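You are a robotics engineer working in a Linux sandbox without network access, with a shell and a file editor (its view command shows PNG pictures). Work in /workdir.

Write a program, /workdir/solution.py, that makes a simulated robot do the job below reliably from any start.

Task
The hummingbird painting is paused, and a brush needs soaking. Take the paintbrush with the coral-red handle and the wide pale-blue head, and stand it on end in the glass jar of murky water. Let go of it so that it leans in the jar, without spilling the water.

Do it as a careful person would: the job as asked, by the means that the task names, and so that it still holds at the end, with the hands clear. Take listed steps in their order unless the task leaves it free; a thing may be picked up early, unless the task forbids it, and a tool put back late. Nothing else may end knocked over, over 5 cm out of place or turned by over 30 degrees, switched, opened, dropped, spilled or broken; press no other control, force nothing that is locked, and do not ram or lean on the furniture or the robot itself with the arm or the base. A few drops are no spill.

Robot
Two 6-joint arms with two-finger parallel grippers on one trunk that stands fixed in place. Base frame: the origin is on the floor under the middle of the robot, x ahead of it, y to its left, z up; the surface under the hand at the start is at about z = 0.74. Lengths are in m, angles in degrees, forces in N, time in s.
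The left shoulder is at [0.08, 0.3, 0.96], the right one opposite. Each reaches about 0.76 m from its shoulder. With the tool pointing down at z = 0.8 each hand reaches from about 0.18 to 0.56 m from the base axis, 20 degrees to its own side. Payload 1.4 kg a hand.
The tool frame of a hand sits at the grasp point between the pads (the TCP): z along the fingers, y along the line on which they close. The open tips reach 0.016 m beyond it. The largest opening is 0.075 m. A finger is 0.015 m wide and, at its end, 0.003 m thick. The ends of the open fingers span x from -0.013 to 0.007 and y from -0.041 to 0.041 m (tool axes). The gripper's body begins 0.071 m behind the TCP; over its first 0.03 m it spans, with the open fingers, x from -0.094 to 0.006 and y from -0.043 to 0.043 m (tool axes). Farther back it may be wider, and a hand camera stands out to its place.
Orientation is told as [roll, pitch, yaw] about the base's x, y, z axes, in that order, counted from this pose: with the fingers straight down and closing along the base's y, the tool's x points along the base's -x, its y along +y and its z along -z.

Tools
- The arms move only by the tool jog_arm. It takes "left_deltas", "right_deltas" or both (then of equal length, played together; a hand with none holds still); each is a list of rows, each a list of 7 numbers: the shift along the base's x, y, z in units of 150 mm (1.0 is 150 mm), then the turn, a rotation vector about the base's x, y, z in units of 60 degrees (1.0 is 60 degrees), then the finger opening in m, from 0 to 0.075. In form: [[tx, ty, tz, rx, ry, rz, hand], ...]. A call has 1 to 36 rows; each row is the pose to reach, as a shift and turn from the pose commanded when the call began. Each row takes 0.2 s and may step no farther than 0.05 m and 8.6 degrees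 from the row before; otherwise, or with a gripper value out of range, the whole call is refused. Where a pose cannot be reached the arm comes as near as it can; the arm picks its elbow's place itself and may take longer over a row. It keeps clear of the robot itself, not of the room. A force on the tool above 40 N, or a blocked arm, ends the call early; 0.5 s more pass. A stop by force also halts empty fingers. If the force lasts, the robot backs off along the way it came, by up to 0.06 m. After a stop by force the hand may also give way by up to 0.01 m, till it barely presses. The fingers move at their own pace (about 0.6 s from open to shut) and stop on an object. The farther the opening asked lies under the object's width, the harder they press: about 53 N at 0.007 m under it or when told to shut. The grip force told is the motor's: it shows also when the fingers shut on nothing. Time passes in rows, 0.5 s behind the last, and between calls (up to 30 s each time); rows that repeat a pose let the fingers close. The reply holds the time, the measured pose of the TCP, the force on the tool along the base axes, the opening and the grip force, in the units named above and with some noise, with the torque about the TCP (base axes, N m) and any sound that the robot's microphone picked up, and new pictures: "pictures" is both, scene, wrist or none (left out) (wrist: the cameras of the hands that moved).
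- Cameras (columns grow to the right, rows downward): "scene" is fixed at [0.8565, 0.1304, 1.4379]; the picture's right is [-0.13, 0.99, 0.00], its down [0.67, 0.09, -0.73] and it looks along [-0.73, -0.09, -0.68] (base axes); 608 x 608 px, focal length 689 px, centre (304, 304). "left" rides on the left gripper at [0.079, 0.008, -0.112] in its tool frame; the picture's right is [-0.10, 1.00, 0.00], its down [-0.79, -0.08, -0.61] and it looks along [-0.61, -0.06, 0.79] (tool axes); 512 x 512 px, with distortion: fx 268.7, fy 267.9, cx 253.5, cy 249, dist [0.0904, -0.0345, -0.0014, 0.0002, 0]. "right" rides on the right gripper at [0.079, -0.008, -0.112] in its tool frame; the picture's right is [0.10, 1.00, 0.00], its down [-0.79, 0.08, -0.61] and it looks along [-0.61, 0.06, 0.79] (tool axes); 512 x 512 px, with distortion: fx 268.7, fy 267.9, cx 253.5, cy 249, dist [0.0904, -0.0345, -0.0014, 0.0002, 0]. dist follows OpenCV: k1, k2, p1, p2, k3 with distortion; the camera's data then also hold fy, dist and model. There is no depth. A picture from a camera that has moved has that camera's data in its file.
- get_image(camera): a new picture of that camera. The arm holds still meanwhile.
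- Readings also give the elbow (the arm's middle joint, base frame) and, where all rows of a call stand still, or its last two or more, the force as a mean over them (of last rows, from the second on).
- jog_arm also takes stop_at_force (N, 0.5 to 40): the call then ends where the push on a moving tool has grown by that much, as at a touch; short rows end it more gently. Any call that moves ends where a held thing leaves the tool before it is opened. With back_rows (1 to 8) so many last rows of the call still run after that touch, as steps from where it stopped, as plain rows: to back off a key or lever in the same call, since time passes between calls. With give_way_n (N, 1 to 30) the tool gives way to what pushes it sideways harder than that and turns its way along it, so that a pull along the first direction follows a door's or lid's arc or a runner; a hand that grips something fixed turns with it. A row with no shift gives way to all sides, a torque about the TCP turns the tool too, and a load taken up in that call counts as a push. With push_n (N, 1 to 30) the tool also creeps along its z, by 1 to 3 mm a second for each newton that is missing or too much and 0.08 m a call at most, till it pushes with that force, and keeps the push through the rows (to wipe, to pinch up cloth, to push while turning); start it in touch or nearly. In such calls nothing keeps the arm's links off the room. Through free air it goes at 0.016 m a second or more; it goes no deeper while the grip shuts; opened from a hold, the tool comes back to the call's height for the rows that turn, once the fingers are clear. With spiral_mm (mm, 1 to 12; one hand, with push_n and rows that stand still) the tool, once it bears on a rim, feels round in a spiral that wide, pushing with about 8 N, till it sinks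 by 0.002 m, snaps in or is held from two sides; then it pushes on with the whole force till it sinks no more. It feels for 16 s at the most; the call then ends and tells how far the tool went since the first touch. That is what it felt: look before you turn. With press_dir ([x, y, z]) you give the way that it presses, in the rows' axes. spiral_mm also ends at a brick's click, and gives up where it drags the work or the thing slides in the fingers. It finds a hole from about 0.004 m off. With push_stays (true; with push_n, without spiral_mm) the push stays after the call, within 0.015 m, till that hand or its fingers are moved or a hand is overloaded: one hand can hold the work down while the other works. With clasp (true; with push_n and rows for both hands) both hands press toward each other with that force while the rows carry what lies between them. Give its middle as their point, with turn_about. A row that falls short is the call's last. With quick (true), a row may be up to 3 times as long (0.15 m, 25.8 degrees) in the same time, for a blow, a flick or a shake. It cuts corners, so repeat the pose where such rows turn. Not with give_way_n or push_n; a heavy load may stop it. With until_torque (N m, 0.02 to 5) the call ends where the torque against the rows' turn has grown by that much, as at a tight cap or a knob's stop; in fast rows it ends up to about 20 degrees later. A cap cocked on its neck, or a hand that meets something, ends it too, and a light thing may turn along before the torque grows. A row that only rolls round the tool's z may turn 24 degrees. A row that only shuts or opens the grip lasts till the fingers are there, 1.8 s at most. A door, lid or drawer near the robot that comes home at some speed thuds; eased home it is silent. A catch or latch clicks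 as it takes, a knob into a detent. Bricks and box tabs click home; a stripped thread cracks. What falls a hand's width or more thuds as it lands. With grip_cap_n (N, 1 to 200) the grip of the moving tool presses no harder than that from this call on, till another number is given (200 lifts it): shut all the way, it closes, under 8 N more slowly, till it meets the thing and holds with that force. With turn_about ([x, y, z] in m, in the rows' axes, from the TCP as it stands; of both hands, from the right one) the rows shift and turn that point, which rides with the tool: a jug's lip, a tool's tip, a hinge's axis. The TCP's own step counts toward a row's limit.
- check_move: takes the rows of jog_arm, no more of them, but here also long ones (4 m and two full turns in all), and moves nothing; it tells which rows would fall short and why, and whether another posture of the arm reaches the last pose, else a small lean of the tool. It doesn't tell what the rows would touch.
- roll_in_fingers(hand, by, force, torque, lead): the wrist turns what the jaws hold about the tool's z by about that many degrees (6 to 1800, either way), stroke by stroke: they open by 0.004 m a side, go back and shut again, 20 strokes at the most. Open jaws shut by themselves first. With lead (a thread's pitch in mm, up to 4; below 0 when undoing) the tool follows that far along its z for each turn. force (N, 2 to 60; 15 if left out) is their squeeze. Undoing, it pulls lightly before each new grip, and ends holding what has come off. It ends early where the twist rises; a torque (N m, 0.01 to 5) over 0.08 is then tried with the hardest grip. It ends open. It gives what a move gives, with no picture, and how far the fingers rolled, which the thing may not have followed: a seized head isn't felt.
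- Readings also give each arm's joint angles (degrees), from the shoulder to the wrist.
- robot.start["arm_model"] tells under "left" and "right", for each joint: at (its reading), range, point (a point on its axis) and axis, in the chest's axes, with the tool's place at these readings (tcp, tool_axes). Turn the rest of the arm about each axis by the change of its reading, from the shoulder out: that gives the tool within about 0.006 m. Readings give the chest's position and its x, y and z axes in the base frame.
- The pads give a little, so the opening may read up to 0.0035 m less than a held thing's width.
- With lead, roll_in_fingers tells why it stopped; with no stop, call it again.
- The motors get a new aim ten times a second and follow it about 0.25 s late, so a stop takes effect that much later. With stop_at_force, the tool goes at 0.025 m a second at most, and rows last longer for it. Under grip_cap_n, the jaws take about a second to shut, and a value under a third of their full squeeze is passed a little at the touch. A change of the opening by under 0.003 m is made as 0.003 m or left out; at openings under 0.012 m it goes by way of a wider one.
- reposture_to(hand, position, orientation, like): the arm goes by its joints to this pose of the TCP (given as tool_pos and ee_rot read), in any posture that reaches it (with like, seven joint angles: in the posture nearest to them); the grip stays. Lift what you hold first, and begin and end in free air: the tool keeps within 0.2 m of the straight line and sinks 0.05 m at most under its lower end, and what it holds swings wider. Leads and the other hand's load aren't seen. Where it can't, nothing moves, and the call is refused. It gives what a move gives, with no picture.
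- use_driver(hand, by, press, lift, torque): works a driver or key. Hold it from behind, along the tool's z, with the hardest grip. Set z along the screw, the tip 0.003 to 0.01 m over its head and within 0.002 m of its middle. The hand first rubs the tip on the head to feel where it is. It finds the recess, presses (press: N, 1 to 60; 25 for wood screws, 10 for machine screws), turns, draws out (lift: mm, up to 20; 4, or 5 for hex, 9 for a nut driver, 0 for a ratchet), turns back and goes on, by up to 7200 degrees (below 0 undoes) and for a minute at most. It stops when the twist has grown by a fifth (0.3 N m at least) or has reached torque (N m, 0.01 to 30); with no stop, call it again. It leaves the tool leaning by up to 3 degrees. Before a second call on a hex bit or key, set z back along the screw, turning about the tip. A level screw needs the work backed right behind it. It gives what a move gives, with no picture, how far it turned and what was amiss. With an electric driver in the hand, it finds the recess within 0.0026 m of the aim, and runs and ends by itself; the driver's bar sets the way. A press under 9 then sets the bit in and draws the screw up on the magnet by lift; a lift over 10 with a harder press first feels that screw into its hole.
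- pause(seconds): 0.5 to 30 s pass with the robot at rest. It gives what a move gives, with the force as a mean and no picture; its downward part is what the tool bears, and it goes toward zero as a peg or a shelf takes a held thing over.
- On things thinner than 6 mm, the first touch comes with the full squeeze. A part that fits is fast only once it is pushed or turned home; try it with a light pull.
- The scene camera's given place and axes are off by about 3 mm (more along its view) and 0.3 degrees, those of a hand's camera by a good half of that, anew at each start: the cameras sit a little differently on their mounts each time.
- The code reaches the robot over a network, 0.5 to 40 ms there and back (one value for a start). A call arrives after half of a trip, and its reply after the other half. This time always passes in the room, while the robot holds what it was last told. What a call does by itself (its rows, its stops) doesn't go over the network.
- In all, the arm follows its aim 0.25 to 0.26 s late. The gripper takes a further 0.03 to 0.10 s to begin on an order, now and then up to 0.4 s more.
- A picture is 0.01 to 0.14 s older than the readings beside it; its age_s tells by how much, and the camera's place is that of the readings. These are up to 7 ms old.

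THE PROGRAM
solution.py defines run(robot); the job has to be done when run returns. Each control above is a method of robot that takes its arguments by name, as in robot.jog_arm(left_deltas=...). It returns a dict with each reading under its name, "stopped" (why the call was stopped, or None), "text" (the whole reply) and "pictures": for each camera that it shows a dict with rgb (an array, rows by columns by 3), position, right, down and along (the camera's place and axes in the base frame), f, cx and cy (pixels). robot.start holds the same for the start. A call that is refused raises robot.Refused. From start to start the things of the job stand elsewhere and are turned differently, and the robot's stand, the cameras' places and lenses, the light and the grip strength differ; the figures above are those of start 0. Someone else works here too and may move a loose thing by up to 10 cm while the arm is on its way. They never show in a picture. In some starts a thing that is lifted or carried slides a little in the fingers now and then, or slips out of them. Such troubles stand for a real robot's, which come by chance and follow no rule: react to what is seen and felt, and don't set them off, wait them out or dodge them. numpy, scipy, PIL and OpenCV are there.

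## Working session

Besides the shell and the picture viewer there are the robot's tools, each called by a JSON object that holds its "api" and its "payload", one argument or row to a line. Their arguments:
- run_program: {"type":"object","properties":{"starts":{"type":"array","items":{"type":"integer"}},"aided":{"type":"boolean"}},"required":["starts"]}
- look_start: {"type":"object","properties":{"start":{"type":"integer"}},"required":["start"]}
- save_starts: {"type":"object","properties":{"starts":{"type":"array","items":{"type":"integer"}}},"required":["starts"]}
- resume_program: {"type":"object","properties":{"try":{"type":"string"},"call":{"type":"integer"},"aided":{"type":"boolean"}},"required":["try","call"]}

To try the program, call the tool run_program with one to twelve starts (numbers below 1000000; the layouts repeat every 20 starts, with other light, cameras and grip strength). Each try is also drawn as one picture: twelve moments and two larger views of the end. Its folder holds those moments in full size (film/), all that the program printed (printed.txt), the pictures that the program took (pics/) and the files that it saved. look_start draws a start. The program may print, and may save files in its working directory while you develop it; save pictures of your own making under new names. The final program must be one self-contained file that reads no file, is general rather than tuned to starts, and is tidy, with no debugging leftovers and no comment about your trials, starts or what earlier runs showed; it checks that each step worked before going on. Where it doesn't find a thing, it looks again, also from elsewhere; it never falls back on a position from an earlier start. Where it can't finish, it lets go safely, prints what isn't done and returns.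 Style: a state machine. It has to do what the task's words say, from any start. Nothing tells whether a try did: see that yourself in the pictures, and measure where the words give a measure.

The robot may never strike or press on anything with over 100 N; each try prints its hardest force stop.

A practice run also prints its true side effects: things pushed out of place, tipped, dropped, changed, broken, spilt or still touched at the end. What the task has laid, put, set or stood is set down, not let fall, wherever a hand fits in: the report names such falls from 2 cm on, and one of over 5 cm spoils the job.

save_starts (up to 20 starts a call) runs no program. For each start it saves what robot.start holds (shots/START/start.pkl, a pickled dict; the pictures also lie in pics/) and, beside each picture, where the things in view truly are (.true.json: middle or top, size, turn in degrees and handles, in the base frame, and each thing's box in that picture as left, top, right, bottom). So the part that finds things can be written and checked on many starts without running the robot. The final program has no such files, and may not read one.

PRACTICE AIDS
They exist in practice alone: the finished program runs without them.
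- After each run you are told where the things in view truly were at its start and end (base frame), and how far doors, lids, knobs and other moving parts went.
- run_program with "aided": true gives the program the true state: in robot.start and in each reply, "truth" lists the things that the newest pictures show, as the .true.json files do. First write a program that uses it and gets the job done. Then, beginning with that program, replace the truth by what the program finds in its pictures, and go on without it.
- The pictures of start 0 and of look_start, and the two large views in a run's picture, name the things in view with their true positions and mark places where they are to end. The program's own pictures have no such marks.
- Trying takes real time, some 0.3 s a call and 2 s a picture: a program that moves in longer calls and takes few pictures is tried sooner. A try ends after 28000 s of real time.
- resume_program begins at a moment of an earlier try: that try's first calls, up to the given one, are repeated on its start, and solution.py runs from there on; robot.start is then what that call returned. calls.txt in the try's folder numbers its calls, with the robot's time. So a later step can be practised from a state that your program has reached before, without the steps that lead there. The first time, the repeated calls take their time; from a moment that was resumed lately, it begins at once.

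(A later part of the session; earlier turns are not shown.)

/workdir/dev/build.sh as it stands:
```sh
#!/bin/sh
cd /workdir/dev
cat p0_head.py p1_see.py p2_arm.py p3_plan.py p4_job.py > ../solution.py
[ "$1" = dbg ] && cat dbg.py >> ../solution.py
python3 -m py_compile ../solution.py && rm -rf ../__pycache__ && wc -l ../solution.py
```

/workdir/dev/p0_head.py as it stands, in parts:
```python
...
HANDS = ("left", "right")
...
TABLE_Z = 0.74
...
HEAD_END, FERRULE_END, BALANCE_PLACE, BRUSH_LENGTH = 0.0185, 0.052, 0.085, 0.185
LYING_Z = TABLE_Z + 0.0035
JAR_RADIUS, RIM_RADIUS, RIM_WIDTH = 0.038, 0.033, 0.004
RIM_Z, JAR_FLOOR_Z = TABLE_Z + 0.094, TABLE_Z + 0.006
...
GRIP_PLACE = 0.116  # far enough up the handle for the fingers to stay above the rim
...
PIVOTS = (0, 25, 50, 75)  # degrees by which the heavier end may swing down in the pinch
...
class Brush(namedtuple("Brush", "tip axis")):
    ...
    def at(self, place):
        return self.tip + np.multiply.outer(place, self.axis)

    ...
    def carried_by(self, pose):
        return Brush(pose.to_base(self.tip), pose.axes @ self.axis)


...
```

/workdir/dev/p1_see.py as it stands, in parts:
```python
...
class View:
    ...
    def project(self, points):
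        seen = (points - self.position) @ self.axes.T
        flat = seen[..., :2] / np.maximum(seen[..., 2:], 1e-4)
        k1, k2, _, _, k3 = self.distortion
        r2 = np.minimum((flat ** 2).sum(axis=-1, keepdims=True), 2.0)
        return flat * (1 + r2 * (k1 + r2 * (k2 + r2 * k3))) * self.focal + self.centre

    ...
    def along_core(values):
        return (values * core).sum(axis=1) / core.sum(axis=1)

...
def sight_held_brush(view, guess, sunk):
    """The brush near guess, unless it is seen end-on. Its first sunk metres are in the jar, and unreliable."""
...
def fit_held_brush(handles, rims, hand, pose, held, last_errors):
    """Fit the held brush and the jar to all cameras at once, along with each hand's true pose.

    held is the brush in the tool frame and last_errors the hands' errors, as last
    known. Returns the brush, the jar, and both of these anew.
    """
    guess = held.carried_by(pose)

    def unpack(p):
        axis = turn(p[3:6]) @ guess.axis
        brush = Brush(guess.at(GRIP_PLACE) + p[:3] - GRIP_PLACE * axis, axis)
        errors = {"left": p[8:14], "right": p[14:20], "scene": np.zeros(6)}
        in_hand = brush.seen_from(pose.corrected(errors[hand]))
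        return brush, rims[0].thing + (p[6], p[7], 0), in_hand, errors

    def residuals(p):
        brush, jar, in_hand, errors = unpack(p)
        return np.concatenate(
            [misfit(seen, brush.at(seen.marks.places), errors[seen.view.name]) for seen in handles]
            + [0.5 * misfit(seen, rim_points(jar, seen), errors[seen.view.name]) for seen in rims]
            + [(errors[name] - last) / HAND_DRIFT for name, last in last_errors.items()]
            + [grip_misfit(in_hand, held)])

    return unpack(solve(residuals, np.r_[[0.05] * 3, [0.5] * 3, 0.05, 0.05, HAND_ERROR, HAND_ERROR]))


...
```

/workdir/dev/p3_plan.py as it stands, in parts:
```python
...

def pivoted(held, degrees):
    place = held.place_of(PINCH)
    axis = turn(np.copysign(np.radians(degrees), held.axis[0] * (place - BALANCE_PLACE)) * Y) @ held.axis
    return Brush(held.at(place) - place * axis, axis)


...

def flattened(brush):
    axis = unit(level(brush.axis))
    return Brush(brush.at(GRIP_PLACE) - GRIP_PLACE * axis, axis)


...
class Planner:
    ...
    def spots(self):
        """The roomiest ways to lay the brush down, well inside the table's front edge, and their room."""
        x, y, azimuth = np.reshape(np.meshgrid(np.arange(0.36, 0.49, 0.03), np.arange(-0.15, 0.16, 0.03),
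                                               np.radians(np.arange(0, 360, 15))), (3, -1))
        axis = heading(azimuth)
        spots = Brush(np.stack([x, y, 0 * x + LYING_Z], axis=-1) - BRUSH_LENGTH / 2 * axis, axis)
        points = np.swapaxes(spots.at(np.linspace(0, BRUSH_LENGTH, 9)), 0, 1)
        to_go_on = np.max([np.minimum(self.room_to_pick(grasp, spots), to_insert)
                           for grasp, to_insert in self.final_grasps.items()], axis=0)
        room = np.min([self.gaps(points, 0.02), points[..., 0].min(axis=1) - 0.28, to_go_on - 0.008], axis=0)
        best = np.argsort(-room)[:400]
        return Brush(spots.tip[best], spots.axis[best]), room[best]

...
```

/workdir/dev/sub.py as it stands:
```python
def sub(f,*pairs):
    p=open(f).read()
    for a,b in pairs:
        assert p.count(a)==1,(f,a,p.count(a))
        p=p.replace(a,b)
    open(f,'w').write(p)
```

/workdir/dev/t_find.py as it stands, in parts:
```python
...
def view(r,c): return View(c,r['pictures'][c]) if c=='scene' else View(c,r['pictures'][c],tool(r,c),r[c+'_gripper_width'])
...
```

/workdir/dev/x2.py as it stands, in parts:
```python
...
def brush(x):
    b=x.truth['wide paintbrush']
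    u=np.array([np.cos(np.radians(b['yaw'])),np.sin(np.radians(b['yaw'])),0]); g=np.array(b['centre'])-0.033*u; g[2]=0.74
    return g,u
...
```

```bash
cd /workdir && cat dev/p4_job.py; cat dev/dbg.py
```

```text
# ------------------------------------------------------------- state machine

class Job:
    """Each state is a method that does one step, checks it and returns the next state.

    survey -> approach -> straddle -> pick_up -> lay_down -> back_off -> survey
    pick_up -> carry -> take_watch -> insert -> release -> survey -> finish
    Trouble in any state leads to recover, and too many rounds to give_up.
    """

    MOST_VISITS = 10

    def __init__(self, robot):
        self.rig, self.clutter = Rig(robot), Clutter()
        self.planner, self.plan = Planner(self.rig, None, self.clutter), None
        self.brush = None  # the lying brush, as the grasping hand's camera has it
        self.held = None  # the brush in the tool frame, while it is held
        self.stage = self.watch = 0  # how far along WAY_IN and WATCH_ANGLES the job is
        self.rims = {}  # each watching camera's last sighting of the jar's rim
        self.head_checks = 0  # how often the head has been seen at the end that goes into the jar
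        self.failures = Counter()  # of each grasp, with the brush lying as it does
        self.visits = Counter()  # to each state
        self.problem = "it took too many attempts"

    def run(self):
        state = self.survey
        while state:
            self.visits[state] += 1
            try:
                state = state() if self.visits[state] <= self.MOST_VISITS else self.give_up
            except Trouble as trouble:
                self.problem, state = str(trouble), self.recover

    @property
    def hand(self):
        return self.plan.grasp.hand

    # States

    def survey(self):
        """Find jar and brush and plan the grasp, looking from further places if need be."""
        brushes, jars, plan = [], [], None
        for lookout in (None,) + LOOKOUTS:
            views = self.look_over_table(lookout)
            brushes += [(view, brush) for view in views if (brush := find_lying_brush(view))]
            jars += [(view, jar) for view in views if (jar := find_jar(view)) is not None]
            brush, jar = sharpest(brushes), sharpest(jars)
            self.planner = Planner(self.rig, jar, self.clutter)
            if brushes and jars:
                if self.plan and shift_between(brush, self.plan.brush) > 0.03:
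                    self.failures.clear()
                plan = self.planner.plan(flattened(brush), self.failures, self.visits[self.lay_down])
                if plan.room >= 0.005:
                    break
            elif jars and stands_in_jar(views, jar):
                return self.finish
        if not plan:
            self.problem = f"the {'brush' if jars else 'jar'} was not found"
            return self.give_up
        if plan.room < Planner.TOO_TIGHT:
            self.problem = "no arm can safely take the brush there"
            return self.give_up
        self.plan, self.brush = plan, plan.brush
        return self.approach

    def approach(self):
        """Bring the open fingers down over the handle, aiming anew with the hand's camera."""
        self.park(other(self.hand))
        self.rig.openings[self.hand] = OPENING
        self.travel(self.hand, self.over_brush(LOOK_HEIGHT))
        for height, slack in ((LOOK_HEIGHT, 0.035), (0.05, 0.02), (0.02, 0.02)):
            self.track_brush(slack)
            self.rig.follow(self.hand, [self.over_brush(height)])
        return self.straddle

    def straddle(self):
        """Set the fingertips on the table on both sides of the handle."""
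        for _ in range(4):
            self.track_brush(0.015)
            if self.handle_between_fingers(across=0.004, along=0.006):
                break
            self.rig.follow(self.hand, [self.over_brush(0.02)])
        self.rig.touch_down(self.hand)
        self.track_brush(0.015)
        if not self.handle_between_fingers(across=0.01, along=0.014):
            raise Trouble("the fingers did not come down round the handle")
        return self.pick_up

    def pick_up(self):
        """Pinch the handle and lift it off the table."""
        self.rig.grip(self.hand, 0.0)
        self.check_grip("the fingers missed the handle")
        place = self.brush.place_of(self.rig.pose(self.hand).to_base(PINCH))
        self.held = in_fingers(self.plan.grasp._replace(place=place))
        self.rig.shift(self.hand, 0.06 * UP)
        self.check_grip()
        self.head_checks += not self.plan.spot
        return self.lay_down if self.plan.spot else self.carry

    def lay_down(self):
        """Lay the brush where it can be grasped for the jar."""
        self.failures.clear()
        self.put_down(self.plan.spot)
        return self.back_off

    def back_off(self):
        """Lift the empty hand to where its camera sees the brush's surroundings."""
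        self.rise()
        return self.survey

    def carry(self):
        """Hold the brush head down over the jar."""
        self.stage, self.watch, self.rims = 0, 0, {}
        self.park(other(self.hand))
        if self.jar_has_moved([self.rig.look("scene")]):
            return self.follow_jar
        aim, away = brush_in_jar(self.rig.arms[self.hand], self.planner.jar, 0)
        self.travel(self.hand, holding_pose(self.held, aim, away))
        self.check_grip()
        return self.take_watch

    def take_watch(self):
        """Bring the free hand's camera to a place that it has not yet watched from."""
        if self.watch == len(WATCH_ANGLES):
            raise Trouble("no camera showed both the brush's head and the jar")
        watcher = other(self.hand)
        self.rig.openings[watcher] = WIDE_OPEN
        self.travel(watcher, self.planner.watch_pose(self.hand, WATCH_ANGLES[self.watch]))
        self.rims.pop(watcher, None)
        self.watch += 1
        return self.insert

    def insert(self):
        """Steer the tip along WAY_IN, going on only from where the cameras show it on course."""
        arm, errors = self.rig.arms[self.hand], {}
        for _ in range(12):
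            pose, views = self.rig.pose(self.hand), [self.rig.look(name) for name in CAMERAS]
            if self.jar_has_moved([view for view in views if view.name != self.hand]):
                return self.follow_jar
            handles, rims = self.track_held_brush(views), list(self.rims.values())
            if not self.sees_enough(handles, rims):
                return self.take_watch
            brush, jar, self.held, errors = fit_held_brush(handles, rims, self.hand, pose, self.held, errors)
            miss = brush.tip - brush_in_jar(arm, jar, self.stage)[0].tip
            if np.linalg.norm(level(miss)) < 0.009 and abs(miss[2]) < 0.015:
                self.stage += 1
            self.steer(brush, brush_in_jar(arm, jar, self.stage)[0])
            if self.stage == len(WAY_IN) - 1:
                return self.release
        raise Trouble("the brush could not be steered into the jar")

    def follow_jar(self):
        """The jar has been moved: go after it, with a new grasp if this one does not reach it."""
        self.rise()
        if self.planner.final_grasps[self.plan.grasp] < -0.005:
            raise Trouble("the jar was moved out of the holding arm's reach")
        return self.carry

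    def release(self):
        """Let the handle tip onto the rim and draw the fingers back."""
        self.let_go()
        self.rig.shift(self.hand, 0.03 * UP - 0.07 * self.rig.pose(self.hand).axes[:, 2])
        return self.survey

    def finish(self):
        self.clear_hands()
        print("Done: the brush leans head down in the jar.")

    def recover(self):
        """Get clear upwards, then start afresh with the brush on the table."""
        if not self.plan:
            return self.survey
        self.failures[self.plan.grasp] += 1
        if self.holds_brush():
            self.rise()
            _, self.plan = self.planner.plan_to_lay_down(self.plan.grasp, self.brush)
            return self.lay_down
        self.let_go()
        return self.back_off

    def give_up(self):
        """Put the brush down if it is still held, and get the hands clear."""
        if self.holds_brush():
            _, plan = self.planner.plan_to_lay_down(self.plan.grasp, self.brush)
            for spot in (plan.spot, self.brush):
                with suppress(Trouble):
                    self.rise()
                    self.put_down(spot)
                    break
        self.clear_hands()
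        print(f"Not done: the brush is not seen standing in the jar; {self.problem}.")

    # Checks

    def track_brush(self, slack):
        """Update the lying brush from the grasping hand's camera; it must be within slack of where it was."""
        seen = track_lying_brush(self.rig.look(self.hand), self.brush)
        if not seen or shift_between(seen, self.brush) > slack:
            raise Trouble("the brush did not stay where it was seen")
        self.brush = flattened(seen)

    def track_held_brush(self, views):
        """The views' sightings of the held brush. On the way to the jar it may have swung far in the pinch."""
        pose, sunk, matches = self.rig.pose(self.hand), RIM_Z - WAY_IN[self.stage][1], []
        for degrees in PIVOTS if self.stage == 0 else (0,):
            held = pivoted(self.held, degrees)
            handles = [handle for view in views if (handle := sight_held_brush(view, held.carried_by(pose), sunk))]
            matches.append((sum(handle.score for handle in handles) - 0.006 * degrees, held, handles))
        _, self.held, handles = max(matches, key=lambda match: match[0])
        return handles

    def handle_between_fingers(self, across, along):
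        pose, axis = self.rig.pose(self.hand), self.brush.axis
        miss = self.brush.at(self.plan.grasp.place) - pose.to_base(PINCH)
        return (abs(miss @ np.cross(UP, axis)) < across and abs(miss @ axis) < along
                and abs(axis @ pose.axes[:, 1]) < 0.12)

    def check_grip(self, problem="the brush slipped from the fingers"):
        if not self.rig.holds_handle(self.hand):
            raise Trouble(problem)

    def holds_brush(self):
        return self.held and self.rig.holds_handle(self.hand)

    def jar_has_moved(self, views):
        """Keep the views' sightings of the rim, unless they show the jar elsewhere; then plan for that place."""
        moved = find_moved_jar(views, self.planner.jar)
        for rim in sight_rims(views, self.planner.jar) if moved is None else ():
            last, self.rims[rim.view.name] = self.rims.get(rim.view.name, rim), rim
            if min(rim.score, last.score) > PLAIN_RIM and np.linalg.norm(rim.thing - last.thing) > 0.012:
                moved = fit_jar(rim)
        if moved is not None:
            self.planner = Planner(self.rig, moved, self.clutter)
        return moved is not None

    def sees_enough(self, handles, rims):
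        """Until the tip is in the jar, one picture must show brush and rim, and the head must have shown twice."""
        self.head_checks += any(HEAD_END in handle.marks.places for handle in handles)
        together = any(handle.view is rim.view for handle, rim in product(handles, rims))
        return WAY_IN[self.stage][1] < RIM_Z or together and self.head_checks >= 2

    # Motions

    def look_over_table(self, lookout):
        for hand in self.innermost_first() if lookout else ():
            self.rig.openings[hand] = WIDE_OPEN
            self.park(hand, lookout)
        views = [self.rig.look(name) for name in CAMERAS]
        for view in views:
            self.clutter.carve(view, [ball for hand in HANDS if hand != view.name
                                      for ball in zip(self.rig.balls(hand), Arm.RADII)])
        return views

    def travel(self, hand, goal):
        load = self.held if self.held and hand == self.hand else None
        self.rig.follow(hand, self.planner.route(hand, goal, load))

    def park(self, hand, lookout=PARKED):
        (x, y, z), azimuth, tilt = lookout
        side = self.rig.arms[hand].side
        goal = aimed_pose((x, side * y, z), side * azimuth, tilt)
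        if np.linalg.norm(self.rig.pose(hand).position - goal.position) > 0.02:
            self.travel(hand, goal)

    def innermost_first(self):
        return sorted(HANDS, key=lambda hand: self.rig.arms[hand].side * self.rig.pose(hand).position[1])

    def clear_hands(self):
        for hand in self.innermost_first():
            with suppress(Trouble):
                self.park(hand)

    def rise(self):
        """Go straight up, as far as the arm allows, till hand and brush are clear of the things."""
        pose = self.rig.pose(self.hand)
        top = RIM_Z + GRIP_PLACE + 0.03 if self.held and pose.position[2] > RIM_Z else TABLE_Z + 0.14
        for lift in np.arange(top - pose.position[2], 0.01, -0.02):
            if self.rig.arms[self.hand].joints(pose.shifted(lift * UP))[1] > 2:
                self.rig.shift(self.hand, lift * UP)
                return

    def over_brush(self, height):
        return grasp_pose(self.plan.grasp, self.brush).shifted(height * UP)

    def steer(self, brush, aim):
        """Move the holding hand by what takes the brush to aim."""
        pose, swing = self.rig.pose(self.hand), swing_onto(brush.axis, aim.axis)
        self.rig.settle(self.hand, Pose(aim.tip + swing @ (pose.position - brush.tip), swing @ pose.axes))
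        self.check_grip()

    def put_down(self, spot):
        """Lay the brush on spot. If its head droops, that lands first and the hand swings down about it."""
        goal, place = grasp_pose(self.plan.grasp, spot).shifted(0.02 * UP), self.held.place_of(PINCH)
        droop = np.radians(angle_between(self.held.axis, in_fingers(self.plan.grasp).axis))
        arc = [goal.shifted(place * ((np.cos(angle) - 1) * spot.axis + np.sin(angle) * UP))
               for angle in np.linspace(0, droop, 1 + int(droop / 0.15))[::-1]]
        self.park(other(self.hand))
        self.travel(self.hand, arc[0].shifted(0.04 * UP))
        self.rig.follow(self.hand, arc, step=0.01)
        self.rig.touch_down(self.hand)
        self.let_go()

    def let_go(self):
        self.held = None
        self.rig.grip(self.hand, OPENING)


def run(robot):
    Job(robot).run()


# ---- DEBUG (dev builds only)
import pickle, time, traceback
_LOG, _T, _OUT, _EXTRA = [], {}, [], False
def _p(*a): _OUT.append(' '.join(str(x) for x in a))
def _r(v, k=1000, n=1): return (np.asarray(v, float) * k).round(n).tolist()
def _note(r):
    for t in r.get('truth') or []:
        if t['name'] in ('wide paintbrush', 'water jar'): _T[t['name']] = t
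def _tb():
    b = _T.get('wide paintbrush')
    if not b: return None
    t = np.radians(b['tilt']); u = heading(np.radians(b['yaw'])) * np.cos(t) - UP * np.sin(t)
    return Brush(np.array(b['centre']) + 0.0925 * u, -u)
def _tj(): return level(np.array(_T['water jar']['centre'])) + RIM_Z * UP if 'water jar' in _T else None
class _Robot:
    def __init__(s, robot): s.r = robot; s.start = robot.start; s.Refused = robot.Refused; s.last = robot.start; _note(robot.start)
    def jog_arm(s, **kw):
        r = s.r.jog_arm(**kw); s.last = r; h = [k for k in kw if k.endswith('_deltas')][0][:-7]; rows = kw[h + '_deltas']
        extra = [l for l in r['text'].split('\n') if not l.startswith(('time_s', 'left_', 'right_', 'chest', 'left joints', 'right joints'))]
        _p('    jog', h[0], len(rows), _r(rows[-1][:3], 150), 't', r['time_s'], _r(r[h + '_tool_pos']), r[h + '_ee_rot'], 'F', r[h + '_ft_force'], 'w', r[h + '_gripper_width'], r['stopped'] or '', extra or '')
        return r
    def get_image(s, camera):
        r = s.r.get_image(camera=camera); _note(r); d = {k: v for k, v in s.last.items() if k not in ('pictures', 'truth', 'arm_model')}; d.update(r); d['T'] = dict(_T)
        d['state'] = _STATE[0]; d['stage'] = _J[0].stage; d['job'] = {k: (tuple(v) if v is not None else None) for k, v in (('held', _J[0].held), ('grasp', _J[0].plan and _J[0].plan.grasp), ('brush', _J[0].brush), ('jar', _J[0].planner.jar))}
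        _LOG.append((camera, d)); _p('    look', camera, '#%d' % (len(_LOG) - 1)); return r
    def __getattr__(s, n): return getattr(s.r, n)
_STATE, _J, _SEQ = [''], [None], []
_HOOK = None
def _wrap(name):
    f = getattr(Job, name)
    def g(self, *a):
        _STATE[0] = name; _SEQ.append(name); _p('==', name, self.plan and tuple(self.plan.grasp), self.plan and self.plan.spot and _r(self.plan.spot.at(0.09), 1, 2), '')
        try: return f(self, *a)
        except Trouble as t: _p('!! TROUBLE', t); _SEQ.append('!%s' % str(t)[:70]); raise
    setattr(Job, name, g)
for _n in ('survey', 'approach', 'straddle', 'pick_up', 'lay_down', 'carry', 'take_watch', 'follow_jar', 'back_off', 'insert', 'release', 'finish', 'recover', 'give_up'):
    if hasattr(Job, _n): _wrap(_n)
def _marks(s): return '%s:%.2f/%d%s' % (s.view.name[0], s.score, len(s.marks.places), ''.join(k for k, p in zip('hft', (HEAD_END, FERRULE_END, BRUSH_LENGTH)) if p in s.marks.places))
_fit_held, _fit_lying, _plan, _stands = fit_held_brush, fit_lying_brush, Planner.plan, stands_in_jar
def fit_held_brush(bs, js, *a):
    b, j, h, e = _fit_held(bs, js, *a); T, J = _tb(), _tj()
    msg = ['  fit B', [_marks(s) for s in bs], 'J', [_marks(s) for s in js], 'tip-jar', _r(b.tip - j), 'lean %.0f' % angle_between(b.axis, UP)]
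    msg += ['st', _J[0].stage, 'place %.0f tilt %.0f' % (1000 * h.place_of(PINCH), np.degrees(np.arcsin(-h.axis[2])))]
    if T: msg += ['ERR tip', _r(b.tip - j - T.tip + J), 'mid', _r(b.at(.1) - j - T.at(.1) + J), 'ax %.0f' % angle_between(b.axis, T.axis), 'jar', _r((j - J)[:2])]
    _p(*msg); return b, j, h, e
def fit_lying_brush(s):
    b = _fit_lying(s); T = _tb(); v = s.view
    _p('  lying', _marks(s), _r(b.at(GRIP_PLACE)), 'in tool', v.tool and _r(v.tool.to_tool(b.at(GRIP_PLACE)) - PINCH), 'ERR', T and _r(b.at(GRIP_PLACE) - T.at(GRIP_PLACE)))
    return b
def _plan2(self, *a):
    p = _plan(self, *a); _p('  plan room %.0f' % (1000 * p.room), p.grasp and tuple(p.grasp), p.spot and _r(p.spot.at(0.09), 1, 2), 'jar', _r(self.jar), 'true', _tj()); return p
Planner.plan = _plan2
def stands_in_jar(*a):
    r = _stands(*a); _p('  stands', r); return r
def run(robot):
    R = _Robot(robot)
    if _HOOK and 'arm_model' not in R.start:
        R.start = dict(R.start, arm_model=_ARMS); R.start.setdefault('chest position', [0, 0, 0.96])
    job = _J[0] = Job(R)
    try:
        if _HOOK: _HOOK(job)
        job.run()
        if _EXTRA:
            _STATE[0] = 'extra'
            for l in LOOKOUTS: job.look_over_table(l)
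    except Exception: _p(traceback.format_exc()); _SEQ.append('CRASH ' + traceback.format_exc()[-400:])
    finally:
        pickle.dump(_LOG, open('log.pkl', 'wb')); open('dbg.txt', 'w').write('\n'.join(_OUT) + '\n')
        print(' '.join(_SEQ), 't', R.last['time_s'])
```

```bash
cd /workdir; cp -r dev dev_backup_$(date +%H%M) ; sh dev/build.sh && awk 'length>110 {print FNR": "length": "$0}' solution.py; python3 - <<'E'
import ast,re,collections
src=open('/workdir/solution.py').read()
t=ast.parse(src)
names=collections.Counter(re.findall(r'[A-Za-z_]\w*',src))
defs=set()
for n in ast.walk(t):
    if isinstance(n,(ast.FunctionDef,ast.ClassDef)): defs.add(n.name)
    if isinstance(n,ast.Name) and isinstance(n.ctx,ast.Store): defs.add(n.id)
    if isinstance(n,ast.Attribute) and isinstance(n.ctx,ast.Store): defs.add(n.attr)
    if isinstance(n,ast.alias): defs.add(n.asname or n.name)
print([d for d in defs if names[d]<2])
# unused locals / args
for f in ast.walk(t):
    if isinstance(f,ast.FunctionDef):
        st={n.id for n in ast.walk(f) if isinstance(n,ast.Name) and isinstance(n.ctx,ast.Store)}|{a.arg for a in f.args.args}
        ld={n.id for n in ast.walk(f) if isinstance(n,ast.Name) and isinstance(n.ctx,ast.Load)}
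        u=st-ld-{'_','self'}
        if u: print(f.name,u)
E
```

```text
1193 ../solution.py
275: 114:     ends = [(FERRULE_END, along_core(coral), 0.2, 0.012, 2), (BRUSH_LENGTH, -along_core(contrast), 0.12, 0.02, 2)]
404: 111:     """The brush near guess, unless it is seen end-on. Its first sunk metres are in the jar, and unreliable."""
669: 115:     """The tool pose that puts held (in the tool frame) at brush, the fingers pointing most nearly along facing."""
730: 112:                 cv2.circle(hidden, view.project(centre).astype(int), int(radius / depth * view.focal[0]), 1, -1)
801: 113:         for choice in product(HANDS, (0.06, 0.085, 0.1, GRIP_PLACE, 0.14, 0.16), (0, 12, -12, 25, -25), (1, -1)):
810: 117:         """The merit and plan of the best way to move the brush, with this grasp, to where a final one reaches it."""
855: 116:                 load = np.vstack([pivoted(held, degrees).at(np.linspace(0, BRUSH_LENGTH, 9)) for degrees in PIVOTS])
1087: 111:         """The views' sightings of the held brush. On the way to the jar it may have swung far in the pinch."""
1091: 115:             handles = [handle for view in views if (handle := sight_held_brush(view, held.carried_by(pose), sunk))]
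1110: 113:         """Keep the views' sightings of the rim, unless they show the jar elsewhere; then plan for that place."""
1121: 115:         """Until the tip is in the jar, one picture must show brush and rim, and the head must have shown twice."""
[]
```

```bash
cd /workdir/dev && cat sub.py && python3 - <<'E'
from sub import sub
sub('p1_see.py',
("""    ends = [(FERRULE_END, along_core(coral), 0.2, 0.012, 2), (BRUSH_LENGTH, -along_core(contrast), 0.12, 0.02, 2)]
""","""    ends = [(FERRULE_END, along_core(coral), 0.2, 0.012, 2),
            (BRUSH_LENGTH, -along_core(contrast), 0.12, 0.02, 2)]
"""),
('''"""The brush near guess, unless it is seen end-on. Its first sunk metres are in the jar, and unreliable."""''',
 '''"""The brush near guess, unless it is seen end-on. The length that is sunk in the jar is left out."""'''))
sub('p3_plan.py',
('''"""The tool pose that puts held (in the tool frame) at brush, the fingers pointing most nearly along facing."""''',
 '''"""The tool pose that puts held (in the tool frame) at brush, the fingers turned towards facing."""'''),
("""                cv2.circle(hidden, view.project(centre).astype(int), int(radius / depth * view.focal[0]), 1, -1)
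""","""                size = int(radius / depth * view.focal[0])
                cv2.circle(hidden, view.project(centre).astype(int), size, 1, -1)
"""),
("""        for choice in product(HANDS, (0.06, 0.085, 0.1, GRIP_PLACE, 0.14, 0.16), (0, 12, -12, 25, -25), (1, -1)):
""","""        places, tilts = (0.06, 0.085, 0.1, GRIP_PLACE, 0.14, 0.16), (0, 12, -12, 25, -25)
        for choice in product(HANDS, places, tilts, (1, -1)):
"""),
('''"""The merit and plan of the best way to move the brush, with this grasp, to where a final one reaches it."""''',
 '''"""The merit and plan of the best move, with this grasp, to where a final grasp reaches the brush."""'''),
("""                load = np.vstack([pivoted(held, degrees).at(np.linspace(0, BRUSH_LENGTH, 9)) for degrees in PIVOTS])
""","""                load = np.vstack([pivoted(held, degrees).at(ALONG_BRUSH) for degrees in PIVOTS])
"""),
("spots.at(np.linspace(0, BRUSH_LENGTH, 9))","spots.at(ALONG_BRUSH)"),
("""def pivoted(held, degrees):
""",'''def pivoted(held, degrees):
    """The held brush after its heavier end has swung down about the pinch."""
'''),
("""def flattened(brush):
""",'''def flattened(brush):
    """The brush made level about the place where it is gripped."""
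'''))
sub('p0_head.py',
("""LYING_Z = TABLE_Z + 0.0035
""","""ALONG_BRUSH = np.linspace(0, BRUSH_LENGTH, 9)
LYING_Z = TABLE_Z + 0.0035
"""))
sub('p4_job.py',
('''"""The views' sightings of the held brush. On the way to the jar it may have swung far in the pinch."""''',
 '''"""The views' sightings of the held brush, which may have swung in the pinch on its way to the jar."""'''),
("""            handles = [handle for view in views if (handle := sight_held_brush(view, held.carried_by(pose), sunk))]
""","""            guess = held.carried_by(pose)
            handles = [handle for view in views if (handle := sight_held_brush(view, guess, sunk))]
"""),
('''"""Keep the views' sightings of the rim, unless they show the jar elsewhere; then plan for that place."""''',
 '''"""Keep the views' sightings of the rim; if they show the jar elsewhere, plan for that place."""'''),
('''"""Until the tip is in the jar, one picture must show brush and rim, and the head must have shown twice."""''',
 '''"""Until the tip is in the jar, a picture must show brush and rim, and the head must be confirmed."""'''))
E
sh build.sh && cd .. && awk 'length>110 {print FNR": "length": "$0}' solution.py; grep -n -B3 -A2 '^# -----' solution.py
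```

```text
def sub(f,*pairs):
    p=open(f).read()
    for a,b in pairs:
        assert p.count(a)==1,(f,a,p.count(a))
        p=p.replace(a,b)
    open(f,'w').write(p)
1200 ../solution.py
48-          (-0.007, RIM_Z - 0.048, 22), (-0.017, JAR_FLOOR_Z + 0.004, 22))
49-
50-
51:# ------------------------------------------------------------------ geometry
52-
53-def unit(vector):
--
117-    return np.linalg.norm(level(brush.at(places) - other_brush.at(places)), axis=-1).max()
118-
119-
120:# ---------------------------------------------------------------- perception
121-
122-# Edges measured in a picture: the places on a model that they belong to, their
--
489-    return ndimage.binary_opening(~(wood | dark), np.ones((5, 5)))
490-
491-
492:# ---------------------------------------------------------------------- arms
493-
494-def other(hand):
--
658-            raise Trouble(f"a move was stopped: {self.reading['stopped']}")
659-
660-
661:# ------------------------------------------------------------------ planning
662-
663-# tilt leans the fingers towards the brush's head; side is +1 if the head lies
--
888-        return max(options, key=lambda option: option[0])[1]
889-
890-
891:# ------------------------------------------------------------- state machine
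892-
893-class Job:
```

```bash
cd /workdir && sh dev/build.sh && grep -c DEBUG solution.py; tail -5 solution.py; grep -n "ALONG_BRUSH" solution.py; ls runs | tail -5
```

```text
1200 ../solution.py
0
        self.rig.grip(self.hand, OPENING)


def run(robot):
    Job(robot).run()
26:ALONG_BRUSH = np.linspace(0, BRUSH_LENGTH, 9)
842:        points = np.swapaxes(spots.at(ALONG_BRUSH), 0, 1)
861:                load = np.vstack([pivoted(held, degrees).at(ALONG_BRUSH) for degrees in PIVOTS])
011_start31
012_start21
012_start24
012_start27
012_start32
```

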